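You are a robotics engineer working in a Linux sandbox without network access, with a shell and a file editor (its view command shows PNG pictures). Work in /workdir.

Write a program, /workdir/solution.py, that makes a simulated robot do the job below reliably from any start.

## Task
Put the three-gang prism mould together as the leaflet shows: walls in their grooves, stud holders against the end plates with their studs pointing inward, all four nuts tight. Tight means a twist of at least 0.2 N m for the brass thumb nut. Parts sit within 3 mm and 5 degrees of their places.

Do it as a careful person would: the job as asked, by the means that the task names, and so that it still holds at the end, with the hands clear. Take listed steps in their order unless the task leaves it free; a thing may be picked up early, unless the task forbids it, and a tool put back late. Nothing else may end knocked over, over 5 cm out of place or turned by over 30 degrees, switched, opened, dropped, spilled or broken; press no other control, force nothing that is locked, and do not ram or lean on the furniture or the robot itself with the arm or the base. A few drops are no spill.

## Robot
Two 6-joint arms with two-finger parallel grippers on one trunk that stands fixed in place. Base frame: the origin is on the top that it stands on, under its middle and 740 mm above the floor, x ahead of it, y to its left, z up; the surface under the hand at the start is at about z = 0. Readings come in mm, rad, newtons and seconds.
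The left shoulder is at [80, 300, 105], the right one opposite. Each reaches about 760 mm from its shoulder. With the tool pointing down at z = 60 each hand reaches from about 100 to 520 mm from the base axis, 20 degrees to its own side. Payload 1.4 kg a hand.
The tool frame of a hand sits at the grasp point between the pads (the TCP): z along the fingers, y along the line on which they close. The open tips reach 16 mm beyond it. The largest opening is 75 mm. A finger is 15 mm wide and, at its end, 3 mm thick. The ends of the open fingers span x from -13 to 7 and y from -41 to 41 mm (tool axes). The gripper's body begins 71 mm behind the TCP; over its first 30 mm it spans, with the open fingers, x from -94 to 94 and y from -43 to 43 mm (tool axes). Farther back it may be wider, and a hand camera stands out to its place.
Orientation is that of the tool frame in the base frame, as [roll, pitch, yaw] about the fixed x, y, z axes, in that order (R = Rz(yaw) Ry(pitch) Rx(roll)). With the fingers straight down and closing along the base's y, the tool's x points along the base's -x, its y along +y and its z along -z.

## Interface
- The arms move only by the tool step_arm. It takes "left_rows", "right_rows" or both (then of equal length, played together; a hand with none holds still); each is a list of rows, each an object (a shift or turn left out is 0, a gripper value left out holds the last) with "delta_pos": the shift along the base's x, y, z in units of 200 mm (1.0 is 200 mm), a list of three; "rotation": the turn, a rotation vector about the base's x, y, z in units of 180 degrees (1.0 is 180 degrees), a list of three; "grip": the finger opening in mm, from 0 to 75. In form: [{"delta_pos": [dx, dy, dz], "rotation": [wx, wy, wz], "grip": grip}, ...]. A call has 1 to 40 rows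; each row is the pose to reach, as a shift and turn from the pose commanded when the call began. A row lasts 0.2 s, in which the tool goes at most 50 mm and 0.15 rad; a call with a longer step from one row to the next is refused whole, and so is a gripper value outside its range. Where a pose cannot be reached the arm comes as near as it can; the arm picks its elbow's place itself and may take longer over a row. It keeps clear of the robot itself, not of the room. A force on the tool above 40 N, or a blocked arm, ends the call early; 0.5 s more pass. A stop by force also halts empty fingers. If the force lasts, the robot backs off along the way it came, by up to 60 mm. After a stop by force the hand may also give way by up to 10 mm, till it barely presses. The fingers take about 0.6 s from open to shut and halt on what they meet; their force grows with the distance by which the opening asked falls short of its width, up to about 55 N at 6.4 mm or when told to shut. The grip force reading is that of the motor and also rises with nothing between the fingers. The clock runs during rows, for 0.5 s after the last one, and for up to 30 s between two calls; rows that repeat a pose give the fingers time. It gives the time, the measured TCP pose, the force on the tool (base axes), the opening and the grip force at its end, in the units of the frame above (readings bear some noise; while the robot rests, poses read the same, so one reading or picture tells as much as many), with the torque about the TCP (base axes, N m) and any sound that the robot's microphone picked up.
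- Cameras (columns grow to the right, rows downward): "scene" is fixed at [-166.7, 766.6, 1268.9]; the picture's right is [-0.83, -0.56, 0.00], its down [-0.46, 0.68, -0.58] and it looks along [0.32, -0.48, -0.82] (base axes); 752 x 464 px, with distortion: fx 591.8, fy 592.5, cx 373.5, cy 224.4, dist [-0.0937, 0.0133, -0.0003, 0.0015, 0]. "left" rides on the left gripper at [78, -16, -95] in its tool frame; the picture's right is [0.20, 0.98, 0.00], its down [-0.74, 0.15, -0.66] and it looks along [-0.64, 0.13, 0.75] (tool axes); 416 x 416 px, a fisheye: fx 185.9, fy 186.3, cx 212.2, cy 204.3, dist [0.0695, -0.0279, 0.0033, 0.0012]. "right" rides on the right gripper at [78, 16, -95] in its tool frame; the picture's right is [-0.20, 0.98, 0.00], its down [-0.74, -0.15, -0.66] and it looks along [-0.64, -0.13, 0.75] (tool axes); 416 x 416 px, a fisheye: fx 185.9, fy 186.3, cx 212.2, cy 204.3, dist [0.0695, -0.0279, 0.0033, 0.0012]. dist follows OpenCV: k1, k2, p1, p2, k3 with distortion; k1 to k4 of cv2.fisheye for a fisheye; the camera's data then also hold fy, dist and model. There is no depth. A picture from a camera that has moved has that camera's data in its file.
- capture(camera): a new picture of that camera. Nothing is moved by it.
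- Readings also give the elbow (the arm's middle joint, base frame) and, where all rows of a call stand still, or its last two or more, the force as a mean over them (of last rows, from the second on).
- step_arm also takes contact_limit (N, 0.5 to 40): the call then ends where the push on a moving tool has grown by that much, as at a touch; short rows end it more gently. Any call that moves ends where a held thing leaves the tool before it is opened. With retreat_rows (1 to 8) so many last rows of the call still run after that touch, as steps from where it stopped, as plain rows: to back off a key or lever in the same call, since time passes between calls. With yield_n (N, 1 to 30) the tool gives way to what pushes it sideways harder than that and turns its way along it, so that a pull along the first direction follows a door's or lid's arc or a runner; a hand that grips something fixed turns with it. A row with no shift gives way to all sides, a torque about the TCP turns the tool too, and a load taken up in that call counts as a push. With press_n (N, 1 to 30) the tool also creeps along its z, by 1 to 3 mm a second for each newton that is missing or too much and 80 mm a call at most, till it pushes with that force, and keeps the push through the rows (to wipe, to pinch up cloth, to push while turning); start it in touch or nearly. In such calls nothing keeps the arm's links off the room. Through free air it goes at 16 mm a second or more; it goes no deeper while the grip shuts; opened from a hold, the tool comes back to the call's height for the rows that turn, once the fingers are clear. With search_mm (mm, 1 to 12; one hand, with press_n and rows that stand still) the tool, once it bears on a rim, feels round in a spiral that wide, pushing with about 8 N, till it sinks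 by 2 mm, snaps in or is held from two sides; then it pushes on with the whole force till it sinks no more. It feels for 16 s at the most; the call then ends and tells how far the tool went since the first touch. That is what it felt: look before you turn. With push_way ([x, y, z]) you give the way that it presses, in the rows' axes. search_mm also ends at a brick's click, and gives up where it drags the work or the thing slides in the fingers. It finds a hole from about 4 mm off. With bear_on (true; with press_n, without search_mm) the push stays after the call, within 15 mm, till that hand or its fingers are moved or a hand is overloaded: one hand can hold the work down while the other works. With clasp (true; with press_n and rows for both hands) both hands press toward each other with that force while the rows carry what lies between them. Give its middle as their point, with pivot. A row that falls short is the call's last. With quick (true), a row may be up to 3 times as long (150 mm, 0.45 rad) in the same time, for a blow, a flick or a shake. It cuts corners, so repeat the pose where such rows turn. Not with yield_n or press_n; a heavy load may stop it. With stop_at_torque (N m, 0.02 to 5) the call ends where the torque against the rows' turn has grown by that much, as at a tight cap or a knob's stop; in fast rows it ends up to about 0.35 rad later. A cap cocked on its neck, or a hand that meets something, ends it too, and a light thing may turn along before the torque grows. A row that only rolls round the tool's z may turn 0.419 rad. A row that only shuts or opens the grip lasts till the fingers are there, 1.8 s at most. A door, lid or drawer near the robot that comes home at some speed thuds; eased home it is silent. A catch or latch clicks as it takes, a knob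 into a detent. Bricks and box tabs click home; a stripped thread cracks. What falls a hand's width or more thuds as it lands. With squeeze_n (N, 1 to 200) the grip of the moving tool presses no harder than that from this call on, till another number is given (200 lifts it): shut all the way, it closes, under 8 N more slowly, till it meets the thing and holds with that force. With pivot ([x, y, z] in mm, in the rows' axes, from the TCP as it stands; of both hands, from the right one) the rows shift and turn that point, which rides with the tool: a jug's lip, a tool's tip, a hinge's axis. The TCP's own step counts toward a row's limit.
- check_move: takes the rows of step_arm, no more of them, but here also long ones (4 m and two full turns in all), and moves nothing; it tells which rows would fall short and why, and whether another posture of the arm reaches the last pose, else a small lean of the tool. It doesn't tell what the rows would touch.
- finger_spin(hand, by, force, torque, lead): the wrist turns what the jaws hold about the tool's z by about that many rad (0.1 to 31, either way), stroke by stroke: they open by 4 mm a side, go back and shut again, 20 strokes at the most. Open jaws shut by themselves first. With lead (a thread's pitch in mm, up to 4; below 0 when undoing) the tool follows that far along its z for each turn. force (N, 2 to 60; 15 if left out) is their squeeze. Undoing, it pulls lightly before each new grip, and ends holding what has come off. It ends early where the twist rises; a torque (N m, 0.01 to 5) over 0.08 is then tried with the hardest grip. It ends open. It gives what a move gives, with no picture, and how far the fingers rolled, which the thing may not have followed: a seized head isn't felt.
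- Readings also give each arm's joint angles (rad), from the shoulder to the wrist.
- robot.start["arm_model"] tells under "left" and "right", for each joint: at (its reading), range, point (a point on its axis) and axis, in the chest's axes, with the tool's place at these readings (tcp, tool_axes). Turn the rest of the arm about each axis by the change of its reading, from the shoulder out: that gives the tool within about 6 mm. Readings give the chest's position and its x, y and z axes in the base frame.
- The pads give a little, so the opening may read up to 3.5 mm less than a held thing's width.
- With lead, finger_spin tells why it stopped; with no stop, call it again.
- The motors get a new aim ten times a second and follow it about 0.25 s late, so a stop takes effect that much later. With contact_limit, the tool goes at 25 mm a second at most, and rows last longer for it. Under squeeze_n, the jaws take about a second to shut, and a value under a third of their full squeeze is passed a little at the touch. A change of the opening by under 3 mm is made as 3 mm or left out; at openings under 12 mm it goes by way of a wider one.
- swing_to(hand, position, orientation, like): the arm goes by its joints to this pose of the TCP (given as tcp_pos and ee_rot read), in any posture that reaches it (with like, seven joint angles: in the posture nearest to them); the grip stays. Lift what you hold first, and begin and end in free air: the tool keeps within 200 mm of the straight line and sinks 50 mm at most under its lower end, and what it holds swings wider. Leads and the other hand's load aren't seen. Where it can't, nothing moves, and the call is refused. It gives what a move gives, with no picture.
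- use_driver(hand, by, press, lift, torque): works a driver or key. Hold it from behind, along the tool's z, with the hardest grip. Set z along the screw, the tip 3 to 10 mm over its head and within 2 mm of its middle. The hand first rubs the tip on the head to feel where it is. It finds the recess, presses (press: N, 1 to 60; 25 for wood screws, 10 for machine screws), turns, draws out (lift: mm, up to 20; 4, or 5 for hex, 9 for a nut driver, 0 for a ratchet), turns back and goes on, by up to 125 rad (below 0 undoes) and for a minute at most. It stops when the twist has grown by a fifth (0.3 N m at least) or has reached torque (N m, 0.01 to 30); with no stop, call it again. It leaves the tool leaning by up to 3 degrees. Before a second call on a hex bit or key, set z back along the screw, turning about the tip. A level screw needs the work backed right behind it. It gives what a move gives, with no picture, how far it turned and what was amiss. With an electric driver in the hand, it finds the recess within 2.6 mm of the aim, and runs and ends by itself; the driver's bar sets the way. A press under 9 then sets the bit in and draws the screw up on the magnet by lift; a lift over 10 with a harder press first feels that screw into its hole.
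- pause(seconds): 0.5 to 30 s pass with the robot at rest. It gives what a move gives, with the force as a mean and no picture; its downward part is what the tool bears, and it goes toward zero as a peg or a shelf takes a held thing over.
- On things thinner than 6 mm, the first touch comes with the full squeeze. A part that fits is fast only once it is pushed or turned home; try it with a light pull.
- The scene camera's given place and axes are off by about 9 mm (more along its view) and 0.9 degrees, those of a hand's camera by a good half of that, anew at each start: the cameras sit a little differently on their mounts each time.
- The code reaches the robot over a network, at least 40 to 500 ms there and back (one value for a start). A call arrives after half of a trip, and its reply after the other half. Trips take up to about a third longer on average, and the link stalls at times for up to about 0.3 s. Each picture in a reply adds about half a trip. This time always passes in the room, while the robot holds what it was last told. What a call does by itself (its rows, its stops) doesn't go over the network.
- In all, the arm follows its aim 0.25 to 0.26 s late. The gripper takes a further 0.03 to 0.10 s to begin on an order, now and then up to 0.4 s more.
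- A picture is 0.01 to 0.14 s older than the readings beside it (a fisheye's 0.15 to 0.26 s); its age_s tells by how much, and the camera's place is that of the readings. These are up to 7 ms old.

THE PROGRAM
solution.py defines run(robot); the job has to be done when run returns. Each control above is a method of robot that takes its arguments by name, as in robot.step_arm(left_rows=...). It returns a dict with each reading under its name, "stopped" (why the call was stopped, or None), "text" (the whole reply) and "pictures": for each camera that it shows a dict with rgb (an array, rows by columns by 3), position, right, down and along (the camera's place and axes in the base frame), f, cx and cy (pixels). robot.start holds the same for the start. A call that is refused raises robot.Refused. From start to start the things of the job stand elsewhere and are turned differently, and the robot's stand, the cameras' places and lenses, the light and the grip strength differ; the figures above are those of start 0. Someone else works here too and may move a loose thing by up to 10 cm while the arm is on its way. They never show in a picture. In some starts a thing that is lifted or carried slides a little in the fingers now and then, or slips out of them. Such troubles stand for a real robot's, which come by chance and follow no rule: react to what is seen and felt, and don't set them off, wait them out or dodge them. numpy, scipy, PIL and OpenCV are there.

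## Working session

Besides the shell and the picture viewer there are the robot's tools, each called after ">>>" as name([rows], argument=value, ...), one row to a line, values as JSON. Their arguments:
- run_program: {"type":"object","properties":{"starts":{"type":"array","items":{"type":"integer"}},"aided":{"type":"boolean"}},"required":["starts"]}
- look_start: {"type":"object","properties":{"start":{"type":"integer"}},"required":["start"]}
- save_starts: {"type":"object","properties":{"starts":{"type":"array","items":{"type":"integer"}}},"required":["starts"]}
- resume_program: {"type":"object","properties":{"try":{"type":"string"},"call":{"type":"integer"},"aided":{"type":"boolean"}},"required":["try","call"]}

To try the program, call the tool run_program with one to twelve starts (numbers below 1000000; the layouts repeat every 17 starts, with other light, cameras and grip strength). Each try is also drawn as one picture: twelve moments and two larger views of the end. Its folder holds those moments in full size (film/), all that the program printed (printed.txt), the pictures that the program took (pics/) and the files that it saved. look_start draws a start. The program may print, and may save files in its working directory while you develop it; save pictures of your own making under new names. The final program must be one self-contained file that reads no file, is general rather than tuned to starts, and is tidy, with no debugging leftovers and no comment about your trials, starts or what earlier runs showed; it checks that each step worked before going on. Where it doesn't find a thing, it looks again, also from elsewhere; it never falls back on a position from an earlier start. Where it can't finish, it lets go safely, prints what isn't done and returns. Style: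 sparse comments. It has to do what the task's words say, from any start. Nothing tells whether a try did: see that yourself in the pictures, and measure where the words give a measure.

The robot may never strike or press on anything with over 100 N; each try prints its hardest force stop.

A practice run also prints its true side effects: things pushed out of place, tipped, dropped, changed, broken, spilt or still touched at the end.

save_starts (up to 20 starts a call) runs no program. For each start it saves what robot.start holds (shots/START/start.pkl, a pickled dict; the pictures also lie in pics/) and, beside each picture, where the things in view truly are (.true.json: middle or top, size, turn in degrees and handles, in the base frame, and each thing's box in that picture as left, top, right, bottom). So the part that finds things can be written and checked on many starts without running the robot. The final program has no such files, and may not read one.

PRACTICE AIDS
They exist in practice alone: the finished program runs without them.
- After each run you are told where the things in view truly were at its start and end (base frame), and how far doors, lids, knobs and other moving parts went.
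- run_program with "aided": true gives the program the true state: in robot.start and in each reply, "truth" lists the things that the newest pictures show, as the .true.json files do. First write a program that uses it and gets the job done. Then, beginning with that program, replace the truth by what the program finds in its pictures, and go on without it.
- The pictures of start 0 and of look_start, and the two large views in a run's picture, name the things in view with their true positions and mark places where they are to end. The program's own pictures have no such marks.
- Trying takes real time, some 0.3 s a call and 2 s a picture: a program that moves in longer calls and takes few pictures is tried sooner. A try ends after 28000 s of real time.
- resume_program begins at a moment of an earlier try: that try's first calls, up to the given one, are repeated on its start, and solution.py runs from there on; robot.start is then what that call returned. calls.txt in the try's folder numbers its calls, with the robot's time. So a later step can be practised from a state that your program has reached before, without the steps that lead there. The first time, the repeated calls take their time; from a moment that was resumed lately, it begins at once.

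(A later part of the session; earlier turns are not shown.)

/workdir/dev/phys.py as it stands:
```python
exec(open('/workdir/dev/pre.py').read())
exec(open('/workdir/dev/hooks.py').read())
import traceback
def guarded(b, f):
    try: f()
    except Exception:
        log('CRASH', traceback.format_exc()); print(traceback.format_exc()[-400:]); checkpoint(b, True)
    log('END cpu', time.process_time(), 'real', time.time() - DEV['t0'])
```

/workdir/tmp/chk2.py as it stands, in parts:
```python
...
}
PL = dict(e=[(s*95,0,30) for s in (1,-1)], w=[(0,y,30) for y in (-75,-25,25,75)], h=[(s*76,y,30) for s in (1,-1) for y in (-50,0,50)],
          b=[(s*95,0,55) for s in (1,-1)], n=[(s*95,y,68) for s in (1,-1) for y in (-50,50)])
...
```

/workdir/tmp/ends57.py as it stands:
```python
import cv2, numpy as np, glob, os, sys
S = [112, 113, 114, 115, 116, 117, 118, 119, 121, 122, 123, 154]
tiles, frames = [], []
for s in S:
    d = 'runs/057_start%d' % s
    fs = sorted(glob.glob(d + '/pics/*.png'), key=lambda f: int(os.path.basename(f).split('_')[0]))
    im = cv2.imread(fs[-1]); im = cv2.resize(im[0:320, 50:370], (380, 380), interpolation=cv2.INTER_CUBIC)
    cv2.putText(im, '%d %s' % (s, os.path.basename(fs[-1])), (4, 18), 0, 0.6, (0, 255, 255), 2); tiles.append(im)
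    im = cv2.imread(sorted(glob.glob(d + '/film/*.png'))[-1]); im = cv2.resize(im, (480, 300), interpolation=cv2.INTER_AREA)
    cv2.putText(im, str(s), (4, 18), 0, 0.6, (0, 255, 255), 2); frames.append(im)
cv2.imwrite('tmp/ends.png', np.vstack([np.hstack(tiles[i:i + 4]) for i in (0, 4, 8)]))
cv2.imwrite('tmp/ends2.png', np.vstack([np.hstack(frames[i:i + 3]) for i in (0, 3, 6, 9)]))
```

>>> run_program(starts=[155,173,157,158,159,160,161,162,163,164,216,222])

```text
start 155: the program ran to its end; ended at 2143 s after 1048 calls; force stops 0; side effects: none; picture: runs/065_start155/film.png
truly, at the start (base frame, mm): studded base plate middle [366.0, -28.0, 34.0], turned -95.0 degrees; grooved end plate middle [260.0, 481.0, 20.0], turned 111.0 degrees; grooved end plate middle [332.0, 383.0, 20.0], turned 76.0 degrees; mould wall middle [242.0, 239.0, 20.0], turned -71.0 degrees; mould wall middle [312.0, 236.0, 20.0], turned -91.0 degrees; mould wall middle [379.0, 222.0, 20.0], turned -88.0 degrees; mould wall middle [512.0, 271.0, 20.0], turned 41.0 degrees; brass stud holder middle [270.0, -226.0, 28.0], turned -100.0 degrees; brass stud holder middle [259.0, -285.0, 28.0], turned -100.0 degrees; brass stud holder middle [248.0, -344.0, 28.0], turned -100.0 degrees; brass stud holder middle [343.0, -225.0, 28.0], turned 80.0 degrees; brass stud holder middle [333.0, -284.0, 28.0], turned 80.0 degrees; brass stud holder middle [322.0, -343.0, 28.0], turned 80.0 degrees; blue clamp bar middle [312.0, -446.0, 5.0], turned 76.0 degrees; blue clamp bar middle [416.0, -279.0, 5.0], turned 6.0 degrees; brass thumb nut middle [117.0, 81.0, 8.0], turned -120.0 degrees
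truly, at the end (base frame, mm): studded base plate middle [366.0, -28.0, 34.0], turned -95.0 degrees; grooved end plate middle [375.0, 67.0, 30.0], turned 85.0 degrees; grooved end plate middle [358.0, -122.0, 30.0], turned -95.0 degrees; mould wall middle [392.0, -30.0, 30.0], turned -95.0 degrees; mould wall middle [341.0, -25.0, 30.0], turned -95.0 degrees; mould wall middle [292.0, -21.0, 30.0], turned -95.0 degrees; mould wall middle [441.0, -35.0, 30.0], turned -95.0 degrees; brass stud holder middle [372.0, 49.0, 30.0], turned -95.0 degrees; brass stud holder middle [323.0, 53.0, 30.0], turned -95.0 degrees; brass stud holder middle [310.0, -99.0, 30.0], turned 85.0 degrees; brass stud holder middle [360.0, -104.0, 30.0], turned 85.0 degrees; brass stud holder middle [410.0, -108.0, 30.0], turned 85.0 degrees; blue clamp bar middle [375.0, 67.0, 55.0], turned 86.0 degrees; blue clamp bar middle [358.0, -123.0, 55.0], turned -95.0 degrees; brass thumb nut middle [324.0, 71.0, 68.0], turned -40.0 degrees; brass thumb nut middle [424.0, 63.0, 68.0], turned 144.0 degrees
The mould is put together and its four nuts are tight.

start 173: the program ran to its end; ended at 2204 s after 1240 calls; force stops 0; side effects: none; picture: runs/065_start173/film.png
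truly, at the start (base frame, mm): studded base plate middle [385.0, -78.0, 34.0], turned -84.0 degrees; grooved end plate middle [397.0, 420.0, 20.0], turned 52.0 degrees; grooved end plate middle [231.0, 317.0, 20.0], turned 84.0 degrees; mould wall middle [217.0, 189.0, 20.0], turned -82.0 degrees; mould wall middle [288.0, 167.0, 20.0], turned -108.0 degrees; mould wall middle [361.0, 164.0, 20.0], turned -85.0 degrees; mould wall middle [531.0, 253.0, 20.0], turned -120.0 degrees; brass stud holder middle [304.0, -280.0, 28.0], turned -88.0 degrees; brass stud holder middle [306.0, -340.0, 28.0], turned -88.0 degrees; brass stud holder middle [307.0, -400.0, 28.0], turned -88.0 degrees; brass stud holder middle [376.0, -263.0, 28.0], turned 92.0 degrees; brass stud holder middle [377.0, -323.0, 28.0], turned 92.0 degrees; brass stud holder middle [435.0, -348.0, 12.0], turned 160.0 degrees; blue clamp bar middle [443.0, -501.0, 5.0], turned -92.0 degrees; blue clamp bar middle [182.0, -573.0, 5.0], turned 7.0 degrees; brass thumb nut middle [137.0, -57.0, 8.0], turned -148.0 degrees
truly, at the end (base frame, mm): studded base plate middle [386.0, -78.0, 34.0], turned -84.0 degrees; grooved end plate middle [376.0, 16.0, 30.0], turned 96.0 degrees; grooved end plate middle [396.0, -173.0, 30.0], turned -84.0 degrees; mould wall middle [461.0, -71.0, 30.0], turned -84.0 degrees; mould wall middle [411.0, -76.0, 30.0], turned -84.0 degrees; mould wall middle [361.0, -81.0, 30.0], turned -84.0 degrees; mould wall middle [311.0, -87.0, 30.0], turned 96.0 degrees; brass stud holder middle [327.0, -8.0, 30.0], turned -84.0 degrees; brass stud holder middle [395.0, -154.0, 30.0], turned 96.0 degrees; brass stud holder middle [444.0, -149.0, 30.0], turned 96.0 degrees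; brass stud holder middle [345.0, -160.0, 30.0], turned 96.0 degrees; blue clamp bar middle [397.0, -173.0, 55.0], turned -83.0 degrees; blue clamp bar middle [376.0, 16.0, 55.0], turned 97.0 degrees; brass thumb nut middle [326.0, 11.0, 68.0], turned -68.0 degrees; brass thumb nut middle [425.0, 22.0, 68.0], turned 120.0 degrees; brass thumb nut middle [346.0, -178.0, 68.0], turned -176.0 degrees
The mould is put together and its four nuts are tight.

start 157: the program ran to its end; ended at 2034 s after 1022 calls; force stops 0; side effects: none; picture: runs/065_start157/film.png
truly, at the start (base frame, mm): studded base plate middle [323.0, -59.0, 34.0], turned -88.0 degrees; grooved end plate middle [267.0, 428.0, 20.0], turned -44.0 degrees; grooved end plate middle [248.0, 313.0, 20.0], turned 88.0 degrees; mould wall middle [190.0, 152.0, 20.0], turned -85.0 degrees; mould wall middle [274.0, 177.0, 20.0], turned -86.0 degrees; mould wall middle [318.0, 183.0, 20.0], turned -88.0 degrees; mould wall middle [403.0, 184.0, 20.0], turned -80.0 degrees; brass stud holder middle [315.0, -251.0, 28.0], turned -114.0 degrees; brass stud holder middle [291.0, -306.0, 28.0], turned -114.0 degrees; brass stud holder middle [267.0, -360.0, 28.0], turned -114.0 degrees; brass stud holder middle [387.0, -266.0, 28.0], turned 66.0 degrees; brass stud holder middle [363.0, -321.0, 28.0], turned 66.0 degrees; brass stud holder middle [338.0, -376.0, 28.0], turned 66.0 degrees; blue clamp bar middle [234.0, -616.0, 5.0], turned 103.0 degrees; blue clamp bar middle [155.0, -490.0, 5.0], turned -108.0 degrees; brass thumb nut middle [96.0, 75.0, 8.0], turned -20.0 degrees
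truly, at the end (base frame, mm): studded base plate middle [323.0, -59.0, 34.0], turned -88.0 degrees; grooved end plate middle [327.0, -154.0, 30.0], turned -88.0 degrees; grooved end plate middle [320.0, 35.0, 30.0], turned 92.0 degrees; mould wall middle [398.0, -57.0, 30.0], turned -88.0 degrees; mould wall middle [348.0, -59.0, 30.0], turned -88.0 degrees; mould wall middle [298.0, -61.0, 30.0], turned -88.0 degrees; mould wall middle [248.0, -62.0, 30.0], turned -88.0 degrees; brass stud holder middle [270.0, 15.0, 30.0], turned -88.0 degrees; brass stud holder middle [320.0, 16.0, 30.0], turned -88.0 degrees; brass stud holder middle [276.0, -138.0, 30.0], turned 92.0 degrees; brass stud holder middle [326.0, -136.0, 30.0], turned 92.0 degrees; brass stud holder middle [376.0, -134.0, 30.0], turned 92.0 degrees; blue clamp bar middle [326.0, -155.0, 55.0], turned 93.0 degrees; blue clamp bar middle [321.0, 36.0, 55.0], turned -87.0 degrees; brass thumb nut middle [270.0, 34.0, 68.0], turned 53.0 degrees; brass thumb nut middle [370.0, 38.0, 68.0], turned 97.0 degrees
The mould is put together and its four nuts are tight.

start 158: the program ran to its end; ended at 2457 s after 1098 calls; force stops 0; side effects: none; picture: runs/065_start158/film.png
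truly, at the start (base frame, mm): studded base plate middle [366.0, -35.0, 34.0], turned -89.0 degrees; grooved end plate middle [298.0, 498.0, 20.0], turned 120.0 degrees; grooved end plate middle [415.0, 410.0, 20.0], turned 88.0 degrees; mould wall middle [187.0, 226.0, 20.0], turned -102.0 degrees; mould wall middle [297.0, 248.0, 20.0], turned -101.0 degrees; mould wall middle [370.0, 248.0, 20.0], turned -95.0 degrees; mould wall middle [466.0, 208.0, 20.0], turned -103.0 degrees; brass stud holder middle [311.0, -225.0, 28.0], turned -94.0 degrees; brass stud holder middle [307.0, -285.0, 28.0], turned -94.0 degrees; brass stud holder middle [303.0, -344.0, 28.0], turned -94.0 degrees; brass stud holder middle [384.0, -215.0, 28.0], turned 86.0 degrees; brass stud holder middle [380.0, -275.0, 28.0], turned 86.0 degrees; brass stud holder middle [410.0, -345.0, 20.0], turned 162.0 degrees; blue clamp bar middle [253.0, -431.0, 5.0], turned 96.0 degrees; blue clamp bar middle [275.0, -538.0, 5.0], turned -125.0 degrees; brass thumb nut middle [266.0, 122.0, 8.0], turned 89.0 degrees
truly, at the end (base frame, mm): studded base plate middle [366.0, -35.0, 34.0], turned -89.0 degrees; grooved end plate middle [364.0, 59.0, 30.0], turned 91.0 degrees; grooved end plate middle [367.0, -131.0, 30.0], turned -89.0 degrees; mould wall middle [291.0, -37.0, 30.0], turned -89.0 degrees; mould wall middle [391.0, -35.0, 30.0], turned -89.0 degrees; mould wall middle [441.0, -34.0, 30.0], turned -89.0 degrees; mould wall middle [341.0, -36.0, 30.0], turned 91.0 degrees; brass stud holder middle [414.0, 42.0, 30.0], turned -89.0 degrees; brass stud holder middle [365.0, 41.0, 30.0], turned -89.0 degrees; brass stud holder middle [315.0, 40.0, 30.0], turned -89.0 degrees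; brass stud holder middle [367.0, -112.0, 30.0], turned 91.0 degrees; brass stud holder middle [418.0, -111.0, 30.0], turned 91.0 degrees; brass stud holder middle [317.0, -112.0, 30.0], turned 91.0 degrees; blue clamp bar middle [367.0, -131.0, 55.0], turned 92.0 degrees; blue clamp bar middle [365.0, 61.0, 55.0], turned -89.0 degrees; brass thumb nut middle [314.0, 59.0, 68.0], turned 25.0 degrees
The mould is put together and its four nuts are tight.

start 159: the program ran to its end; ended at 2196 s after 1194 calls; force stops 0; side effects: none; picture: runs/065_start159/film.png
truly, at the start (base frame, mm): studded base plate middle [386.0, -104.0, 34.0], turned -93.0 degrees; grooved end plate middle [445.0, 369.0, 20.0], turned -120.0 degrees; grooved end plate middle [240.0, 296.0, 20.0], turned 73.0 degrees; mould wall middle [224.0, 118.0, 20.0], turned 107.0 degrees; mould wall middle [314.0, 138.0, 20.0], turned -85.0 degrees; mould wall middle [354.0, 158.0, 20.0], turned -94.0 degrees; mould wall middle [527.0, 148.0, 20.0], turned 29.0 degrees; brass stud holder middle [325.0, -323.0, 28.0], turned -104.0 degrees; brass stud holder middle [310.0, -382.0, 28.0], turned -104.0 degrees; brass stud holder middle [295.0, -440.0, 28.0], turned -104.0 degrees; brass stud holder middle [398.0, -327.0, 28.0], turned 76.0 degrees; brass stud holder middle [383.0, -385.0, 28.0], turned 76.0 degrees; brass stud holder middle [368.0, -443.0, 28.0], turned 76.0 degrees; blue clamp bar middle [320.0, -557.0, 5.0], turned 105.0 degrees; blue clamp bar middle [337.0, -644.0, 5.0], turned 93.0 degrees; brass thumb nut middle [198.0, 0.0, 8.0], turned 5.0 degrees
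truly, at the end (base frame, mm): studded base plate middle [386.0, -104.0, 34.0], turned -93.0 degrees; grooved end plate middle [381.0, -199.0, 30.0], turned -93.0 degrees; grooved end plate middle [391.0, -10.0, 30.0], turned 87.0 degrees; mould wall middle [461.0, -108.0, 30.0], turned 87.0 degrees; mould wall middle [361.0, -103.0, 30.0], turned 87.0 degrees; mould wall middle [411.0, -106.0, 30.0], turned 87.0 degrees; mould wall middle [311.0, -100.0, 30.0], turned -93.0 degrees; brass stud holder middle [440.0, -31.0, 30.0], turned -93.0 degrees; brass stud holder middle [390.0, -28.0, 30.0], turned -93.0 degrees; brass stud holder middle [340.0, -26.0, 30.0], turned -93.0 degrees; brass stud holder middle [382.0, -180.0, 30.0], turned 87.0 degrees; brass stud holder middle [432.0, -183.0, 30.0], turned 87.0 degrees; brass stud holder middle [332.0, -178.0, 30.0], turned 87.0 degrees; blue clamp bar middle [391.0, -9.0, 55.0], turned 88.0 degrees; blue clamp bar middle [381.0, -199.0, 55.0], turned 87.0 degrees; brass thumb nut middle [441.0, -11.0, 68.0], turned -49.0 degrees
The mould is put together and its four nuts are tight.

start 160: the program ran to its end; ended at 2346 s after 1126 calls; force stops 0; side effects: none; picture: runs/065_start160/film.png
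truly, at the start (base frame, mm): studded base plate middle [387.0, -43.0, 34.0], turned -96.0 degrees; grooved end plate middle [421.0, 497.0, 20.0], turned 110.0 degrees; grooved end plate middle [269.0, 420.0, 20.0], turned 87.0 degrees; mould wall middle [247.0, 289.0, 20.0], turned -95.0 degrees; mould wall middle [331.0, 253.0, 20.0], turned -91.0 degrees; mould wall middle [374.0, 249.0, 20.0], turned -86.0 degrees; mould wall middle [466.0, 271.0, 20.0], turned 101.0 degrees; brass stud holder middle [197.0, -184.0, 20.0], turned 104.0 degrees; brass stud holder middle [252.0, -339.0, 28.0], turned -87.0 degrees; brass stud holder middle [255.0, -399.0, 28.0], turned -87.0 degrees; brass stud holder middle [320.0, -261.0, 28.0], turned 93.0 degrees; brass stud holder middle [323.0, -321.0, 28.0], turned 93.0 degrees; brass stud holder middle [326.0, -381.0, 28.0], turned 93.0 degrees; blue clamp bar middle [434.0, -468.0, 5.0], turned -28.0 degrees; blue clamp bar middle [247.0, -518.0, 5.0], turned -65.0 degrees; brass thumb nut middle [142.0, 173.0, 8.0], turned 120.0 degrees
truly, at the end (base frame, mm): studded base plate middle [387.0, -43.0, 34.0], turned -96.0 degrees; grooved end plate middle [377.0, -138.0, 30.0], turned -96.0 degrees; grooved end plate middle [397.0, 51.0, 30.0], turned 84.0 degrees; mould wall middle [362.0, -41.0, 30.0], turned 84.0 degrees; mould wall middle [462.0, -52.0, 30.0], turned -96.0 degrees; mould wall middle [412.0, -46.0, 30.0], turned -96.0 degrees; mould wall middle [312.0, -36.0, 30.0], turned 84.0 degrees; brass stud holder middle [329.0, -114.0, 30.0], turned 84.0 degrees; brass stud holder middle [345.0, 37.0, 30.0], turned -96.0 degrees; brass stud holder middle [395.0, 32.0, 30.0], turned -96.0 degrees;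 brass stud holder middle [445.0, 26.0, 30.0], turned -96.0 degrees; brass stud holder middle [429.0, -125.0, 30.0], turned 84.0 degrees; brass stud holder middle [379.0, -119.0, 30.0], turned 84.0 degrees; blue clamp bar middle [377.0, -138.0, 55.0], turned 84.0 degrees; blue clamp bar middle [397.0, 51.0, 55.0], turned -95.0 degrees; brass thumb nut middle [427.0, -143.0, 68.0], turned 88.0 degrees
The mould is put together and its four nuts are tight.

start 161: the program ran to its end; ended at 2292 s after 1229 calls; force stops 0; side effects: none; picture: runs/065_start161/film.png
truly, at the start (base frame, mm): studded base plate middle [383.0, 91.0, 34.0], turned -93.0 degrees; grooved end plate middle [322.0, 568.0, 20.0], turned -109.0 degrees; grooved end plate middle [258.0, 482.0, 20.0], turned 71.0 degrees; mould wall middle [225.0, 271.0, 20.0], turned -106.0 degrees; mould wall middle [308.0, 332.0, 20.0], turned -91.0 degrees; mould wall middle [372.0, 332.0, 20.0], turned -75.0 degrees; mould wall middle [488.0, 482.0, 20.0], turned -48.0 degrees; brass stud holder middle [236.0, -183.0, 28.0], turned -83.0 degrees; brass stud holder middle [243.0, -243.0, 28.0], turned -83.0 degrees; brass stud holder middle [250.0, -302.0, 28.0], turned -83.0 degrees; brass stud holder middle [306.0, -160.0, 28.0], turned 97.0 degrees; brass stud holder middle [313.0, -219.0, 28.0], turned 97.0 degrees; brass stud holder middle [320.0, -279.0, 28.0], turned 97.0 degrees; blue clamp bar middle [326.0, -476.0, 5.0], turned 85.0 degrees; blue clamp bar middle [390.0, -381.0, 5.0], turned -89.0 degrees; brass thumb nut middle [163.0, 158.0, 8.0], turned 21.0 degrees
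truly, at the end (base frame, mm): studded base plate middle [383.0, 91.0, 34.0], turned -93.0 degrees; grooved end plate middle [379.0, -4.0, 30.0], turned -93.0 degrees; grooved end plate middle [388.0, 186.0, 30.0], turned 87.0 degrees; mould wall middle [359.0, 92.0, 30.0], turned 87.0 degrees; mould wall middle [459.0, 87.0, 30.0], turned -93.0 degrees; mould wall middle [409.0, 90.0, 30.0], turned 87.0 degrees; mould wall middle [308.0, 95.0, 30.0], turned 87.0 degrees; brass stud holder middle [330.0, 17.0, 30.0], turned 87.0 degrees; brass stud holder middle [380.0, 15.0, 30.0], turned 87.0 degrees; brass stud holder middle [430.0, 12.0, 30.0], turned 87.0 degrees; brass stud holder middle [337.0, 169.0, 30.0], turned -93.0 degrees; brass stud holder middle [388.0, 167.0, 30.0], turned -92.0 degrees; brass stud holder middle [438.0, 165.0, 30.0], turned -93.0 degrees; blue clamp bar middle [388.0, 187.0, 55.0], turned 87.0 degrees; blue clamp bar middle [379.0, -5.0, 55.0], turned -93.0 degrees; brass thumb nut middle [437.0, 184.0, 68.0], turned 105.0 degrees
The mould is put together and its four nuts are tight.

start 162: the program ran to its end; ended at 2545 s after 1124 calls; force stops 0; side effects: none; picture: runs/065_start162/film.png
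truly, at the start (base frame, mm): studded base plate middle [328.0, -38.0, 34.0], turned -79.0 degrees; grooved end plate middle [164.0, 449.0, 20.0], turned -107.0 degrees; grooved end plate middle [356.0, 400.0, 20.0], turned 87.0 degrees; mould wall middle [146.0, 207.0, 20.0], turned -96.0 degrees; mould wall middle [229.0, 221.0, 20.0], turned -88.0 degrees; mould wall middle [338.0, 258.0, 20.0], turned -58.0 degrees; mould wall middle [445.0, 238.0, 20.0], turned -93.0 degrees; brass stud holder middle [246.0, -250.0, 28.0], turned -84.0 degrees; brass stud holder middle [252.0, -310.0, 28.0], turned -84.0 degrees; brass stud holder middle [258.0, -370.0, 28.0], turned -84.0 degrees; brass stud holder middle [316.0, -228.0, 28.0], turned 96.0 degrees; brass stud holder middle [322.0, -288.0, 28.0], turned 96.0 degrees; brass stud holder middle [328.0, -348.0, 28.0], turned 96.0 degrees; blue clamp bar middle [465.0, -439.0, 5.0], turned 112.0 degrees; blue clamp bar middle [264.0, -490.0, 5.0], turned 106.0 degrees; brass thumb nut middle [38.0, 138.0, 8.0], turned -66.0 degrees
truly, at the end (base frame, mm): studded base plate middle [328.0, -38.0, 34.0], turned -79.0 degrees; grooved end plate middle [345.0, -131.0, 30.0], turned -80.0 degrees; grooved end plate middle [310.0, 55.0, 30.0], turned 100.0 degrees; mould wall middle [253.0, -52.0, 30.0], turned 101.0 degrees; mould wall middle [352.0, -34.0, 30.0], turned -79.0 degrees; mould wall middle [401.0, -25.0, 30.0], turned -79.0 degrees; mould wall middle [303.0, -43.0, 30.0], turned -79.0 degrees; brass stud holder middle [292.0, -122.0, 30.0], turned 100.0 degrees; brass stud holder middle [264.0, 27.0, 30.0], turned -79.0 degrees; brass stud holder middle [314.0, 37.0, 30.0], turned -79.0 degrees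; brass stud holder middle [391.0, -104.0, 30.0], turned 100.0 degrees; brass stud holder middle [342.0, -113.0, 30.0], turned 100.0 degrees; blue clamp bar middle [345.0, -132.0, 55.0], turned 101.0 degrees; blue clamp bar middle [311.0, 55.0, 55.0], turned 101.0 degrees; brass thumb nut middle [261.0, 46.0, 68.0], turned 90.0 degrees; brass thumb nut middle [394.0, -122.0, 68.0], turned -99.0 degrees
The mould is put together and its four nuts are tight.

start 163: the program ran to its end; ended at 1935 s after 1044 calls; force stops 0; side effects: none; picture: runs/065_start163/film.png
truly, at the start (base frame, mm): studded base plate middle [354.0, -44.0, 34.0], turned -82.0 degrees; grooved end plate middle [215.0, 496.0, 20.0], turned -50.0 degrees; grooved end plate middle [357.0, 394.0, 20.0], turned 84.0 degrees; mould wall middle [261.0, 224.0, 20.0], turned -100.0 degrees; mould wall middle [304.0, 206.0, 20.0], turned -90.0 degrees; mould wall middle [335.0, 260.0, 20.0], turned -88.0 degrees; mould wall middle [454.0, 291.0, 20.0], turned -141.0 degrees; brass stud holder middle [267.0, -243.0, 28.0], turned -91.0 degrees; brass stud holder middle [266.0, -303.0, 28.0], turned -91.0 degrees; brass stud holder middle [266.0, -363.0, 28.0], turned -91.0 degrees; brass stud holder middle [339.0, -229.0, 28.0], turned 89.0 degrees; brass stud holder middle [339.0, -289.0, 28.0], turned 89.0 degrees; brass stud holder middle [477.0, -378.0, 20.0], turned -44.0 degrees; blue clamp bar middle [177.0, -440.0, 5.0], turned -89.0 degrees; blue clamp bar middle [367.0, -514.0, 5.0], turned 39.0 degrees; brass thumb nut middle [128.0, 48.0, 8.0], turned 168.0 degrees
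truly, at the end (base frame, mm): studded base plate middle [354.0, -44.0, 34.0], turned -82.0 degrees; grooved end plate middle [368.0, -138.0, 30.0], turned -82.0 degrees; grooved end plate middle [341.0, 50.0, 30.0], turned 98.0 degrees; mould wall middle [379.0, -40.0, 30.0], turned -82.0 degrees; mould wall middle [329.0, -47.0, 30.0], turned -82.0 degrees; mould wall middle [280.0, -54.0, 30.0], turned -82.0 degrees; mould wall middle [428.0, -33.0, 30.0], turned 98.0 degrees; brass stud holder middle [294.0, 24.0, 30.0], turned -82.0 degrees; brass stud holder middle [366.0, -119.0, 30.0], turned 98.0 degrees; brass stud holder middle [414.0, -112.0, 30.0], turned 98.0 degrees; brass stud holder middle [315.0, -126.0, 30.0], turned 98.0 degrees; blue clamp bar middle [367.0, -138.0, 55.0], turned -82.0 degrees; blue clamp bar middle [341.0, 50.0, 55.0], turned 99.0 degrees; brass thumb nut middle [389.0, 58.0, 68.0], turned -94.0 degrees; brass thumb nut middle [290.0, 43.0, 68.0], turned 3.0 degrees; brass thumb nut middle [417.0, -130.0, 68.0], turned -73.0 degrees
The mould is put together and its four nuts are tight.

start 164: the program ran to its end; ended at 2369 s after 1112 calls; force stops 0; side effects: none; picture: runs/065_start164/film.png
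truly, at the start (base frame, mm): studded base plate middle [399.0, -50.0, 34.0], turned -93.0 degrees; grooved end plate middle [155.0, 475.0, 20.0], turned 120.0 degrees; grooved end plate middle [344.0, 411.0, 20.0], turned 72.0 degrees; mould wall middle [247.0, 160.0, 20.0], turned -89.0 degrees; mould wall middle [304.0, 224.0, 20.0], turned -95.0 degrees; mould wall middle [356.0, 232.0, 20.0], turned 84.0 degrees; mould wall middle [405.0, 225.0, 20.0], turned -86.0 degrees; brass stud holder middle [269.0, -234.0, 28.0], turned -93.0 degrees; brass stud holder middle [266.0, -294.0, 28.0], turned -93.0 degrees; brass stud holder middle [263.0, -353.0, 28.0], turned -93.0 degrees; brass stud holder middle [342.0, -222.0, 28.0], turned 87.0 degrees; brass stud holder middle [339.0, -282.0, 28.0], turned 87.0 degrees; brass stud holder middle [336.0, -342.0, 28.0], turned 87.0 degrees; blue clamp bar middle [198.0, -532.0, 5.0], turned 170.0 degrees; blue clamp bar middle [468.0, -459.0, 5.0], turned 124.0 degrees; brass thumb nut middle [95.0, -10.0, 8.0], turned -70.0 degrees
truly, at the end (base frame, mm): studded base plate middle [399.0, -50.0, 34.0], turned -93.0 degrees; grooved end plate middle [395.0, -145.0, 30.0], turned -93.0 degrees; grooved end plate middle [405.0, 45.0, 30.0], turned 87.0 degrees; mould wall middle [475.0, -54.0, 30.0], turned -93.0 degrees; mould wall middle [425.0, -52.0, 30.0], turned -93.0 degrees; mould wall middle [375.0, -49.0, 30.0], turned 87.0 degrees; mould wall middle [325.0, -46.0, 30.0], turned -93.0 degrees; brass stud holder middle [453.0, 23.0, 30.0], turned -93.0 degrees; brass stud holder middle [404.0, 26.0, 30.0], turned -93.0 degrees; brass stud holder middle [354.0, 28.0, 30.0], turned -93.0 degrees; brass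 stud holder middle [346.0, -124.0, 30.0], turned 87.0 degrees; brass stud holder middle [446.0, -129.0, 30.0], turned 87.0 degrees; brass stud holder middle [396.0, -126.0, 30.0], turned 87.0 degrees; blue clamp bar middle [405.0, 45.0, 55.0], turned -92.0 degrees; blue clamp bar middle [395.0, -144.0, 55.0], turned 88.0 degrees; brass thumb nut middle [354.0, 48.0, 68.0], turned 34.0 degrees
The mould is put together and its four nuts are tight.

start 216: the program ran to its end; ended at 2658 s after 1343 calls; force stops 0; side effects: none; picture: runs/065_start216/film.png
truly, at the start (base frame, mm): studded base plate middle [399.0, -29.0, 34.0], turned -90.0 degrees; grooved end plate middle [263.0, 463.0, 20.0], turned 73.0 degrees; grooved end plate middle [248.0, 401.0, 20.0], turned 91.0 degrees; mould wall middle [221.0, 121.0, 20.0], turned -102.0 degrees; mould wall middle [297.0, 205.0, 20.0], turned -74.0 degrees; mould wall middle [376.0, 207.0, 20.0], turned -81.0 degrees; mould wall middle [491.0, 263.0, 20.0], turned 97.0 degrees; brass stud holder middle [306.0, -194.0, 24.0], turned -5.0 degrees; brass stud holder middle [304.0, -307.0, 28.0], turned -96.0 degrees; brass stud holder middle [297.0, -366.0, 28.0], turned -96.0 degrees; brass stud holder middle [423.0, -205.0, 20.0], turned 149.0 degrees; brass stud holder middle [377.0, -300.0, 28.0], turned 84.0 degrees; brass stud holder middle [415.0, -363.0, 24.0], turned 87.0 degrees; blue clamp bar middle [258.0, -534.0, 5.0], turned -125.0 degrees; blue clamp bar middle [224.0, -288.0, 5.0], turned -176.0 degrees; brass thumb nut middle [77.0, 23.0, 8.0], turned 45.0 degrees
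truly, at the end (base frame, mm): studded base plate middle [399.0, -29.0, 34.0], turned -90.0 degrees; grooved end plate middle [400.0, 65.0, 30.0], turned 89.0 degrees; grooved end plate middle [399.0, -124.0, 30.0], turned -91.0 degrees; mould wall middle [475.0, -30.0, 30.0], turned -90.0 degrees; mould wall middle [424.0, -29.0, 30.0], turned -91.0 degrees; mould wall middle [374.0, -29.0, 30.0], turned -90.0 degrees; mould wall middle [324.0, -28.0, 30.0], turned 90.0 degrees; brass stud holder middle [348.0, -105.0, 30.0], turned 89.0 degrees; brass stud holder middle [450.0, 46.0, 30.0], turned -91.0 degrees; brass stud holder middle [350.0, 47.0, 30.0], turned -90.0 degrees; brass stud holder middle [448.0, -106.0, 30.0], turned 89.0 degrees; brass stud holder middle [400.0, 47.0, 30.0], turned -91.0 degrees; brass stud holder middle [399.0, -105.0, 30.0], turned 89.0 degrees; blue clamp bar middle [398.0, -124.0, 55.0], turned -90.0 degrees; blue clamp bar middle [400.0, 66.0, 55.0], turned 90.0 degrees; brass thumb nut middle [448.0, -124.0, 68.0], turned 108.0 degrees
The mould is put together and its four nuts are tight.

start 222: the program ran to its end; ended at 3132 s after 1365 calls; force stops 0; side effects: none; picture: runs/065_start222/film.png
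truly, at the start (base frame, mm): studded base plate middle [401.0, 137.0, 34.0], turned -139.0 degrees; grooved end plate middle [713.0, 519.0, 20.0], turned 61.0 degrees; grooved end plate middle [693.0, 444.0, 20.0], turned 49.0 degrees; mould wall middle [492.0, 458.0, 20.0], turned -155.0 degrees; mould wall middle [546.0, 399.0, 20.0], turned -136.0 degrees; mould wall middle [567.0, 313.0, 20.0], turned -132.0 degrees; mould wall middle [715.0, 258.0, 20.0], turned 168.0 degrees; brass stud holder middle [149.0, 12.0, 28.0], turned -139.0 degrees; brass stud holder middle [104.0, -28.0, 28.0], turned -139.0 degrees; brass stud holder middle [253.0, 6.0, 28.0], turned 41.0 degrees; brass stud holder middle [207.0, -33.0, 28.0], turned 41.0 degrees; brass stud holder middle [162.0, -72.0, 28.0], turned 41.0 degrees; blue clamp bar middle [189.0, -180.0, 5.0], turned 141.0 degrees; blue clamp bar middle [-41.0, -87.0, 5.0], turned 45.0 degrees; brass thumb nut middle [345.0, 411.0, 8.0], turned 59.0 degrees; brass thumb nut middle [234.0, 308.0, 8.0], turned -81.0 degrees
truly, at the end (base frame, mm): studded base plate middle [401.0, 137.0, 34.0], turned -139.0 degrees; grooved end plate middle [473.0, 198.0, 30.0], turned 40.0 degrees; grooved end plate middle [329.0, 76.0, 30.0], turned -139.0 degrees; mould wall middle [450.0, 80.0, 30.0], turned -139.0 degrees; mould wall middle [417.0, 118.0, 30.0], turned -140.0 degrees; mould wall middle [385.0, 156.0, 30.0], turned -140.0 degrees; mould wall middle [352.0, 194.0, 30.0], turned -140.0 degrees; brass stud holder middle [311.0, 125.0, 30.0], turned 41.0 degrees; brass stud holder middle [491.0, 148.0, 30.0], turned -140.0 degrees; brass stud holder middle [343.0, 88.0, 30.0], turned 41.0 degrees; brass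 stud holder middle [459.0, 186.0, 30.0], turned -139.0 degrees; brass stud holder middle [375.0, 50.0, 30.0], turned 41.0 degrees; brass stud holder middle [426.0, 224.0, 30.0], turned -139.0 degrees; blue clamp bar middle [473.0, 198.0, 55.0], turned -139.0 degrees; blue clamp bar middle [330.0, 75.0, 55.0], turned 41.0 degrees; brass thumb nut middle [505.0, 161.0, 68.0], turned 47.0 degrees
The mould is put together and its four nuts are tight.
```

```bash
cd /workdir; kill $(cat tmp/memlog.pid) 2>/dev/null; sort -k3 -n tmp/memlog.txt | head -2; tail -1 tmp/memlog.txt; wc -l tmp/memlog.txt; cmp solution.py tmp/built.py && cmp solution.py runs/065_start155/solution.py && echo same; for d in runs/065_start*; do echo -n "$d $(ls $d/pics | wc -l); "; done; echo
python3 - <<'E'
src=open('tmp/chk2.py').read()
head,tail=src[:src.index('D = {')],src[src.index('PL = dict'):]
D='''D = {
155: "B 366 -28 -95|e 375 67 30 85;358 -122 30 -95|w 392 -30 30 -95;341 -25 30 -95;292 -21 30 -95;441 -35 30 -95|h 372 49 30 -95;323 53 30 -95;310 -99 30 85;360 -104 30 85;410 -108 30 85|b 375 67 55 86;358 -123 55 -95|n 324 71 68 0;424 63 68 0",
173: "B 386 -78 -84|e 376 16 30 96;396 -173 30 -84|w 461 -71 30 -84;411 -76 30 -84;361 -81 30 -84;311 -87 30 96|h 327 -8 30 -84;395 -154 30 96;444 -149 30 96;345 -160 30 96|b 397 -173 55 -83;376 16 55 97|n 326 11 68 0;425 22 68 0;346 -178 68 0",
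157: "B 323 -59 -88|e 327 -154 30 -88;320 35 30 92|w 398 -57 30 -88;348 -59 30 -88;298 -61 30 -88;248 -62 30 -88|h 270 15 30 -88;320 16 30 -88;276 -138 30 92;326 -136 30 92;376 -134 30 92|b 326 -155 55 93;321 36 55 -87|n 270 34 68 0;370 38 68 0",
158: "B 366 -35 -89|e 364 59 30 91;367 -131 30 -89|w 291 -37 30 -89;391 -35 30 -89;441 -34 30 -89;341 -36 30 91|h 414 42 30 -89;365 41 30 -89;315 40 30 -89;367 -112 30 91;418 -111 30 91;317 -112 30 91|b 367 -131 55 92;365 61 55 -89|n 314 59 68 0",
159: "B 386 -104 -93|e 381 -199 30 -93;391 -10 30 87|w 461 -108 30 87;361 -103 30 87;411 -106 30 87;311 -100 30 -93|h 440 -31 30 -93;390 -28 30 -93;340 -26 30 -93;382 -180 30 87;432 -183 30 87;332 -178 30 87|b 391 -9 55 88;381 -199 55 87|n 441 -11 68 0",
160: "B 387 -43 -96|e 377 -138 30 -96;397 51 30 84|w 362 -41 30 84;462 -52 30 -96;412 -46 30 -96;312 -36 30 84|h 329 -114 30 84;345 37 30 -96;395 32 30 -96;445 26 30 -96;429 -125 30 84;379 -119 30 84|b 377 -138 55 84;397 51 55 -95|n 427 -143 68 0",
161: "B 383 91 -93|e 379 -4 30 -93;388 186 30 87|w 359 92 30 87;459 87 30 -93;409 90 30 87;308 95 30 87|h 330 17 30 87;380 15 30 87;430 12 30 87;337 169 30 -93;388 167 30 -92;438 165 30 -93|b 388 187 55 87;379 -5 55 -93|n 437 184 68 0",
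162: "B 328 -38 -79|e 345 -131 30 -80;310 55 30 100|w 253 -52 30 101;352 -34 30 -79;401 -25 30 -79;303 -43 30 -79|h 292 -122 30 100;264 27 30 -79;314 37 30 -79;391 -104 30 100;342 -113 30 100|b 345 -132 55 101;311 55 55 101|n 261 46 68 0;394 -122 68 0",
163: "B 354 -44 -82|e 368 -138 30 -82;341 50 30 98|w 379 -40 30 -82;329 -47 30 -82;280 -54 30 -82;428 -33 30 98|h 294 24 30 -82;366 -119 30 98;414 -112 30 98;315 -126 30 98|b 367 -138 55 -82;341 50 55 99|n 389 58 68 0;290 43 68 0;417 -130 68 0",
164: "B 399 -50 -93|e 395 -145 30 -93;405 45 30 87|w 475 -54 30 -93;425 -52 30 -93;375 -49 30 87;325 -46 30 -93|h 453 23 30 -93;404 26 30 -93;354 28 30 -93;346 -124 30 87;446 -129 30 87;396 -126 30 87|b 405 45 55 -92;395 -144 55 88|n 354 48 68 0",
216: "B 399 -29 -90|e 400 65 30 89;399 -124 30 -91|w 475 -30 30 -90;424 -29 30 -91;374 -29 30 -90;324 -28 30 90|h 348 -105 30 89;450 46 30 -91;350 47 30 -90;448 -106 30 89;400 47 30 -91;399 -105 30 89|b 398 -124 55 -90;400 66 55 90|n 448 -124 68 0",
222: "B 401 137 -139|e 473 198 30 40;329 76 30 -139|w 450 80 30 -139;417 118 30 -140;385 156 30 -140;352 194 30 -140|h 311 125 30 41;491 148 30 -140;343 88 30 41;459 186 30 -139;375 50 30 41;426 224 30 -139|b 473 198 55 -139;330 75 55 41|n 505 161 68 0",
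}
'''
open('tmp/chk5.py','w').write(head+D+tail)
e=open('tmp/ends57.py').read().replace('[112, 113, 114, 115, 116, 117, 118, 119, 121, 122, 123, 154]','[155, 173, 157, 158, 159, 160, 161, 162, 163, 164, 216, 222]').replace('057_','065_')
open('tmp/ends65.py','w').write(e)
E
python3 tmp/chk5.py; python3 tmp/ends65.py; cat tmp/cs.py
```

```text
13:02:28 avail 825 oom 0 rss 274 268 267 266 264 260 259 259 255 255 254 249 
13:04:20 avail 828 oom 0 rss 274 274 268 266 264 261 260 260 259 255 250 249 
14:36:42 avail 3627 oom 0 rss 16 12 4 4 3 3 2 2 1 0 0 0 
598 tmp/memlog.txt
same
runs/065_start155 498; runs/065_start157 496; runs/065_start158 546; runs/065_start159 564; runs/065_start160 520; runs/065_start161 586; runs/065_start162 536; runs/065_start163 500; runs/065_start164 514; runs/065_start173 568; runs/065_start216 620; runs/065_start222 596; 
155 e x2 0.8mm 0deg | w x4 1.1mm 0deg | h x5 1.4mm 0deg | b x2 0.8mm 1deg | n x2 0.7mm 
173 e x2 0.5mm 0deg | w x4 1.2mm 0deg | h x4 1.4mm 0deg | b x2 1.2mm 1deg | n x3 0.8mm 
157 e x2 1.0mm 0deg | w x4 1.1mm 0deg | h x5 1.3mm 0deg | b x2 1.3mm 1deg | n x2 0.5mm 
158 e x2 1.2mm 0deg | w x4 0.7mm 0deg | h x6 1.1mm 0deg | b x2 1.2mm 1deg | n x1 0.4mm 
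159 e x2 0.9mm 0deg | w x4 0.7mm 0deg | h x6 0.7mm 0deg | b x2 0.1mm 1deg | n x1 0.8mm 
160 e x2 0.5mm 0deg | w x4 1.2mm 0deg | h x6 1.4mm 0deg | b x2 0.5mm 1deg | n x1 0.4mm 
161 e x2 1.0mm 0deg | w x4 1.1mm 0deg | h x6 1.3mm 1deg | b x2 1.5mm 0deg | n x1 1.2mm 
162 e x2 1.2mm 1deg | w x4 1.5mm 0deg | h x5 1.4mm 1deg | b x2 1.4mm 0deg | n x2 1.2mm 
163 e x2 0.8mm 0deg | w x4 0.6mm 0deg | h x4 1.4mm 0deg | b x2 0.2mm 1deg | n x3 1.6mm 
164 e x2 1.0mm 0deg | w x4 1.2mm 0deg | h x6 1.2mm 0deg | b x2 1.3mm 1deg | n x1 0.5mm 
216 e x2 1.4mm 1deg | w x4 1.4mm 1deg | h x6 1.4mm 1deg | b x2 1.0mm 0deg | n x1 1.0mm 
222 e x2 1.4mm 1deg | w x4 0.4mm 1deg | h x6 1.6mm 1deg | b x2 1.4mm 0deg | n x1 0.8mm 
import cv2, numpy as np, glob, os, sys
rows = []
for spec in sys.argv[1:]:
    run, a, b = spec.split(':'); d = 'runs/' + run
    fs = sorted(glob.glob(d + '/pics/*.png'), key=lambda f: int(os.path.basename(f).split('_')[0]))
    fs = [f for f in fs if int(a) <= int(os.path.basename(f).split('_')[0]) <= int(b)]
    tiles = []
    for f in fs:
        im = cv2.resize(cv2.imread(f)[30:330, 60:360], (200, 200), interpolation=cv2.INTER_AREA)
        cv2.putText(im, run[-3:] + ' ' + os.path.basename(f)[:-4], (2, 12), 0, 0.45, (0, 255, 255), 1); tiles.append(im)
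    tiles += [np.zeros((200, 200, 3), np.uint8)] * (-len(tiles) % 8)
    rows += [np.hstack(tiles[i:i + 8]) for i in range(0, len(tiles), 8)]
cv2.imwrite('tmp/cs.png', np.vstack(rows)); print(len(rows))
```

View /workdir/tmp/ends.png

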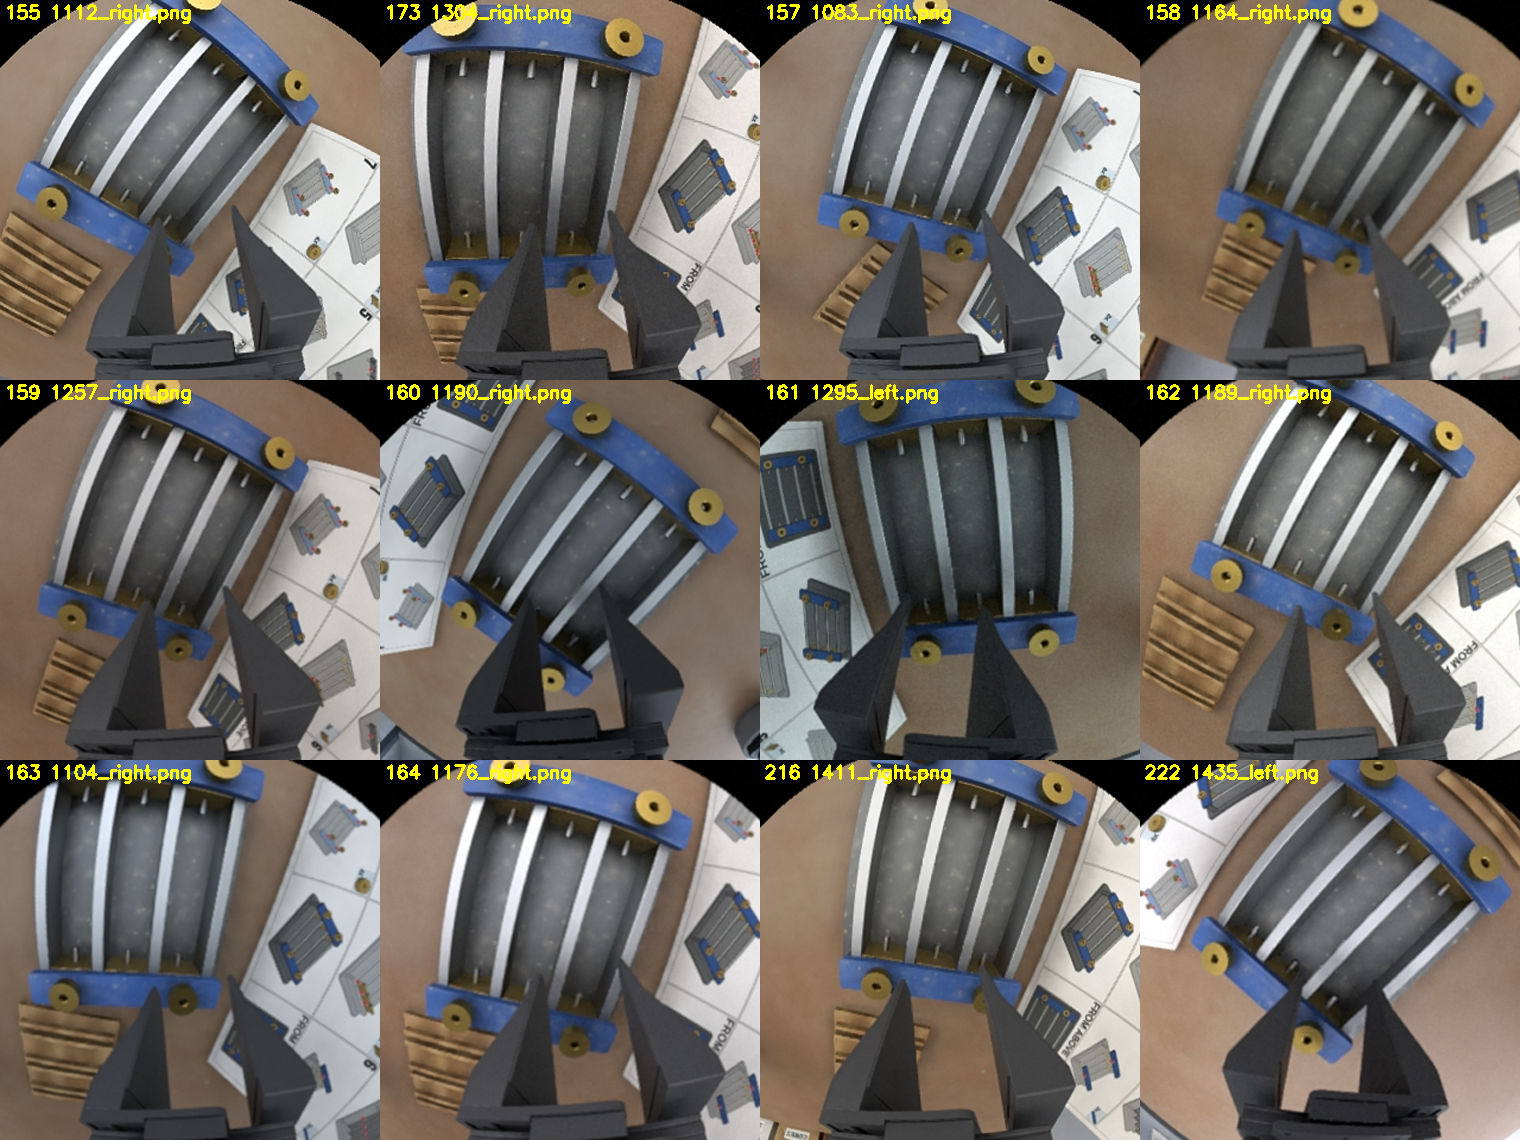

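View /workdir/tmp/ends2.png

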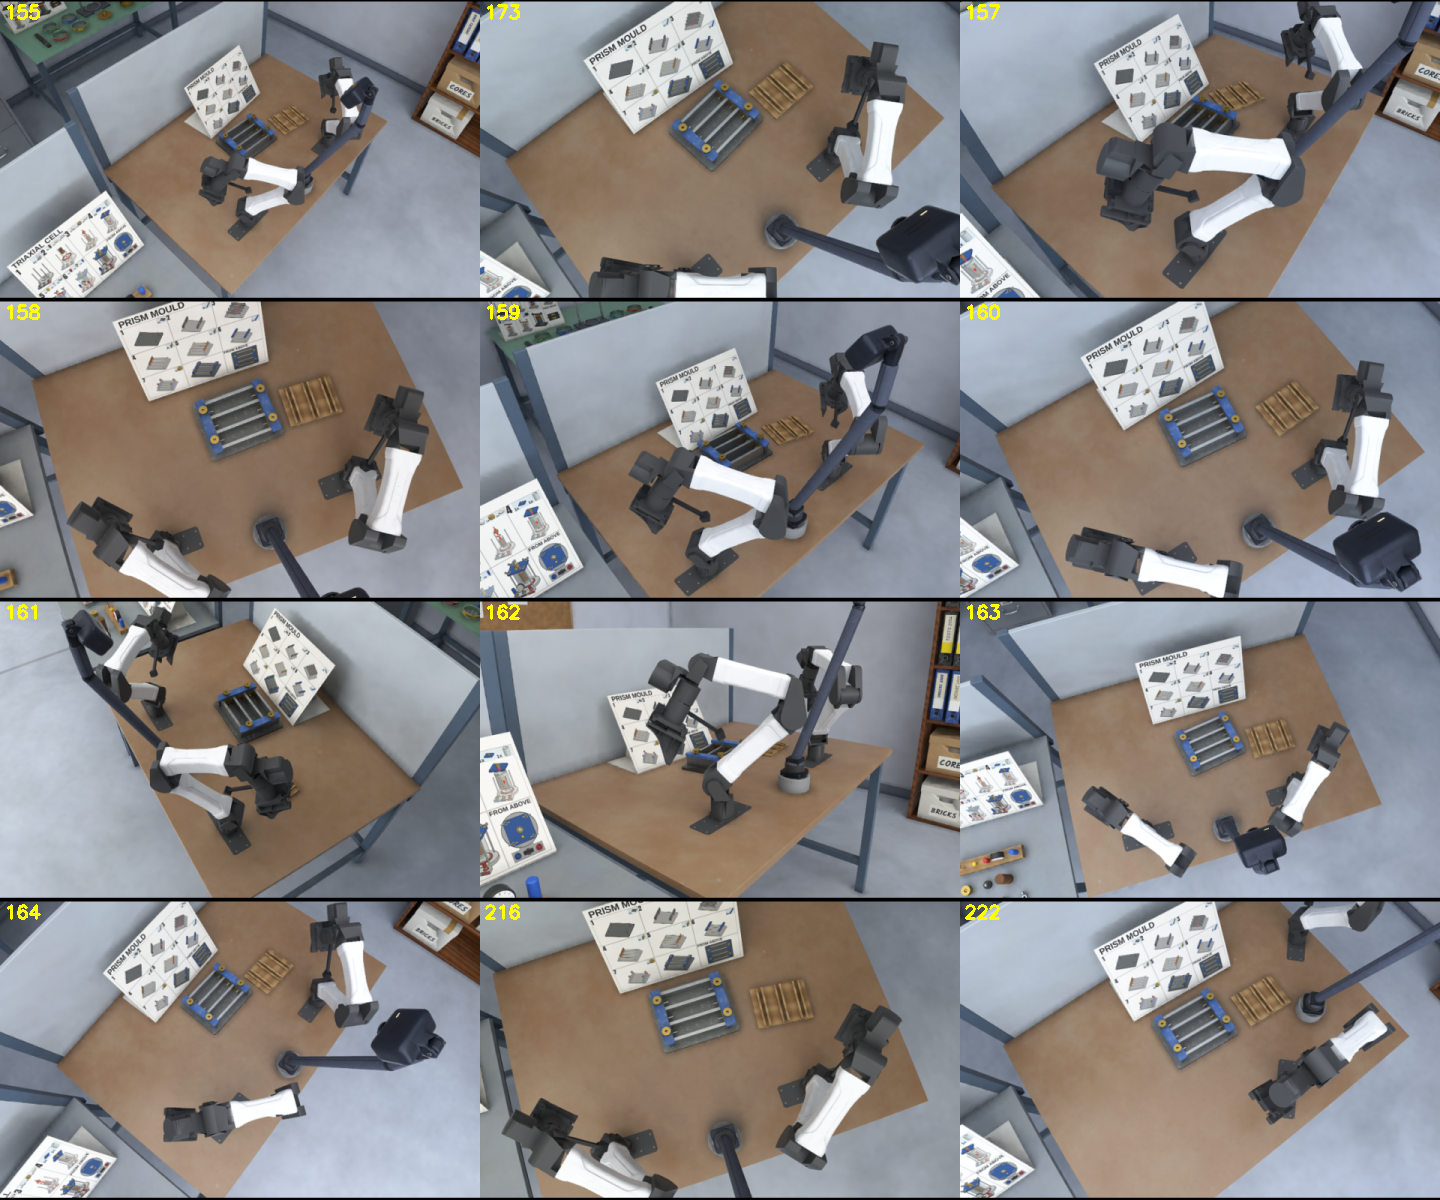

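```bash
cd /workdir; cp -n tmp/shut.png tmp/shut_old.png; cat > tmp/shut65.py <<'E'
import cv2, numpy as np, glob, os
old = cv2.imread('tmp/shut_old.png'); names = sorted(glob.glob('runs/05[67]_start*'))
def tile(name):
    i = 3 * names.index(name); t = old[i // 12 * 120:][:120, i % 12 * 120:][:, :120]
    return cv2.resize(t, (170, 170), interpolation=cv2.INTER_CUBIC)
grad = lambda im: np.log(cv2.GaussianBlur(im.mean(2).astype(np.float32), (0, 0), 1.5) + 10)
T = dict(left=grad(tile('runs/056_start110'))[35:150, 45:125], right=grad(tile('runs/056_start106'))[35:150, 45:125])
num = lambda f: int(os.path.basename(f).split('_')[0])
hits = []
for d in sorted(glob.glob('runs/065_start*')):
    out = []
    for f in sorted(glob.glob(d + '/pics/*.png'), key=num):
        side = os.path.basename(f).split('_')[1][:-4]
        if side != 'scene': out.append((cv2.matchTemplate(grad(cv2.imread(f))[150:340, 130:290], T[side], cv2.TM_CCOEFF_NORMED).max(), f))
    hits += sorted(out, reverse=True)[:5]
tiles = []
for r, f in hits:
    im = cv2.resize(cv2.imread(f)[150:320, 125:295], (150, 150), interpolation=cv2.INTER_AREA)
    cv2.putText(im, f.split('/')[1][-3:] + ' %d %.2f' % (num(f), r), (1, 12), 0, 0.45, (0, 255, 255), 1); tiles.append(im)
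cv2.imwrite('tmp/shut.png', np.vstack([np.hstack(tiles[i:i + 10]) for i in range(0, 60, 10)]))
rows = []
for s in (155, 162, 163, 216):
    fs = sorted(glob.glob('runs/065_start%d/pics/*.png' % s), key=num)[-2:]
    ims = [cv2.imread(f)[:340] for f in fs]
    for im, f in zip(ims, fs): cv2.putText(im, '%d %d' % (s, num(f)), (2, 335), 0, 0.6, (0, 255, 255), 2)
    rows.append(np.vstack(ims))
cv2.imwrite('tmp/a.png', np.hstack(rows))
E
python3 tmp/shut65.py
```

```text
(no output)
```

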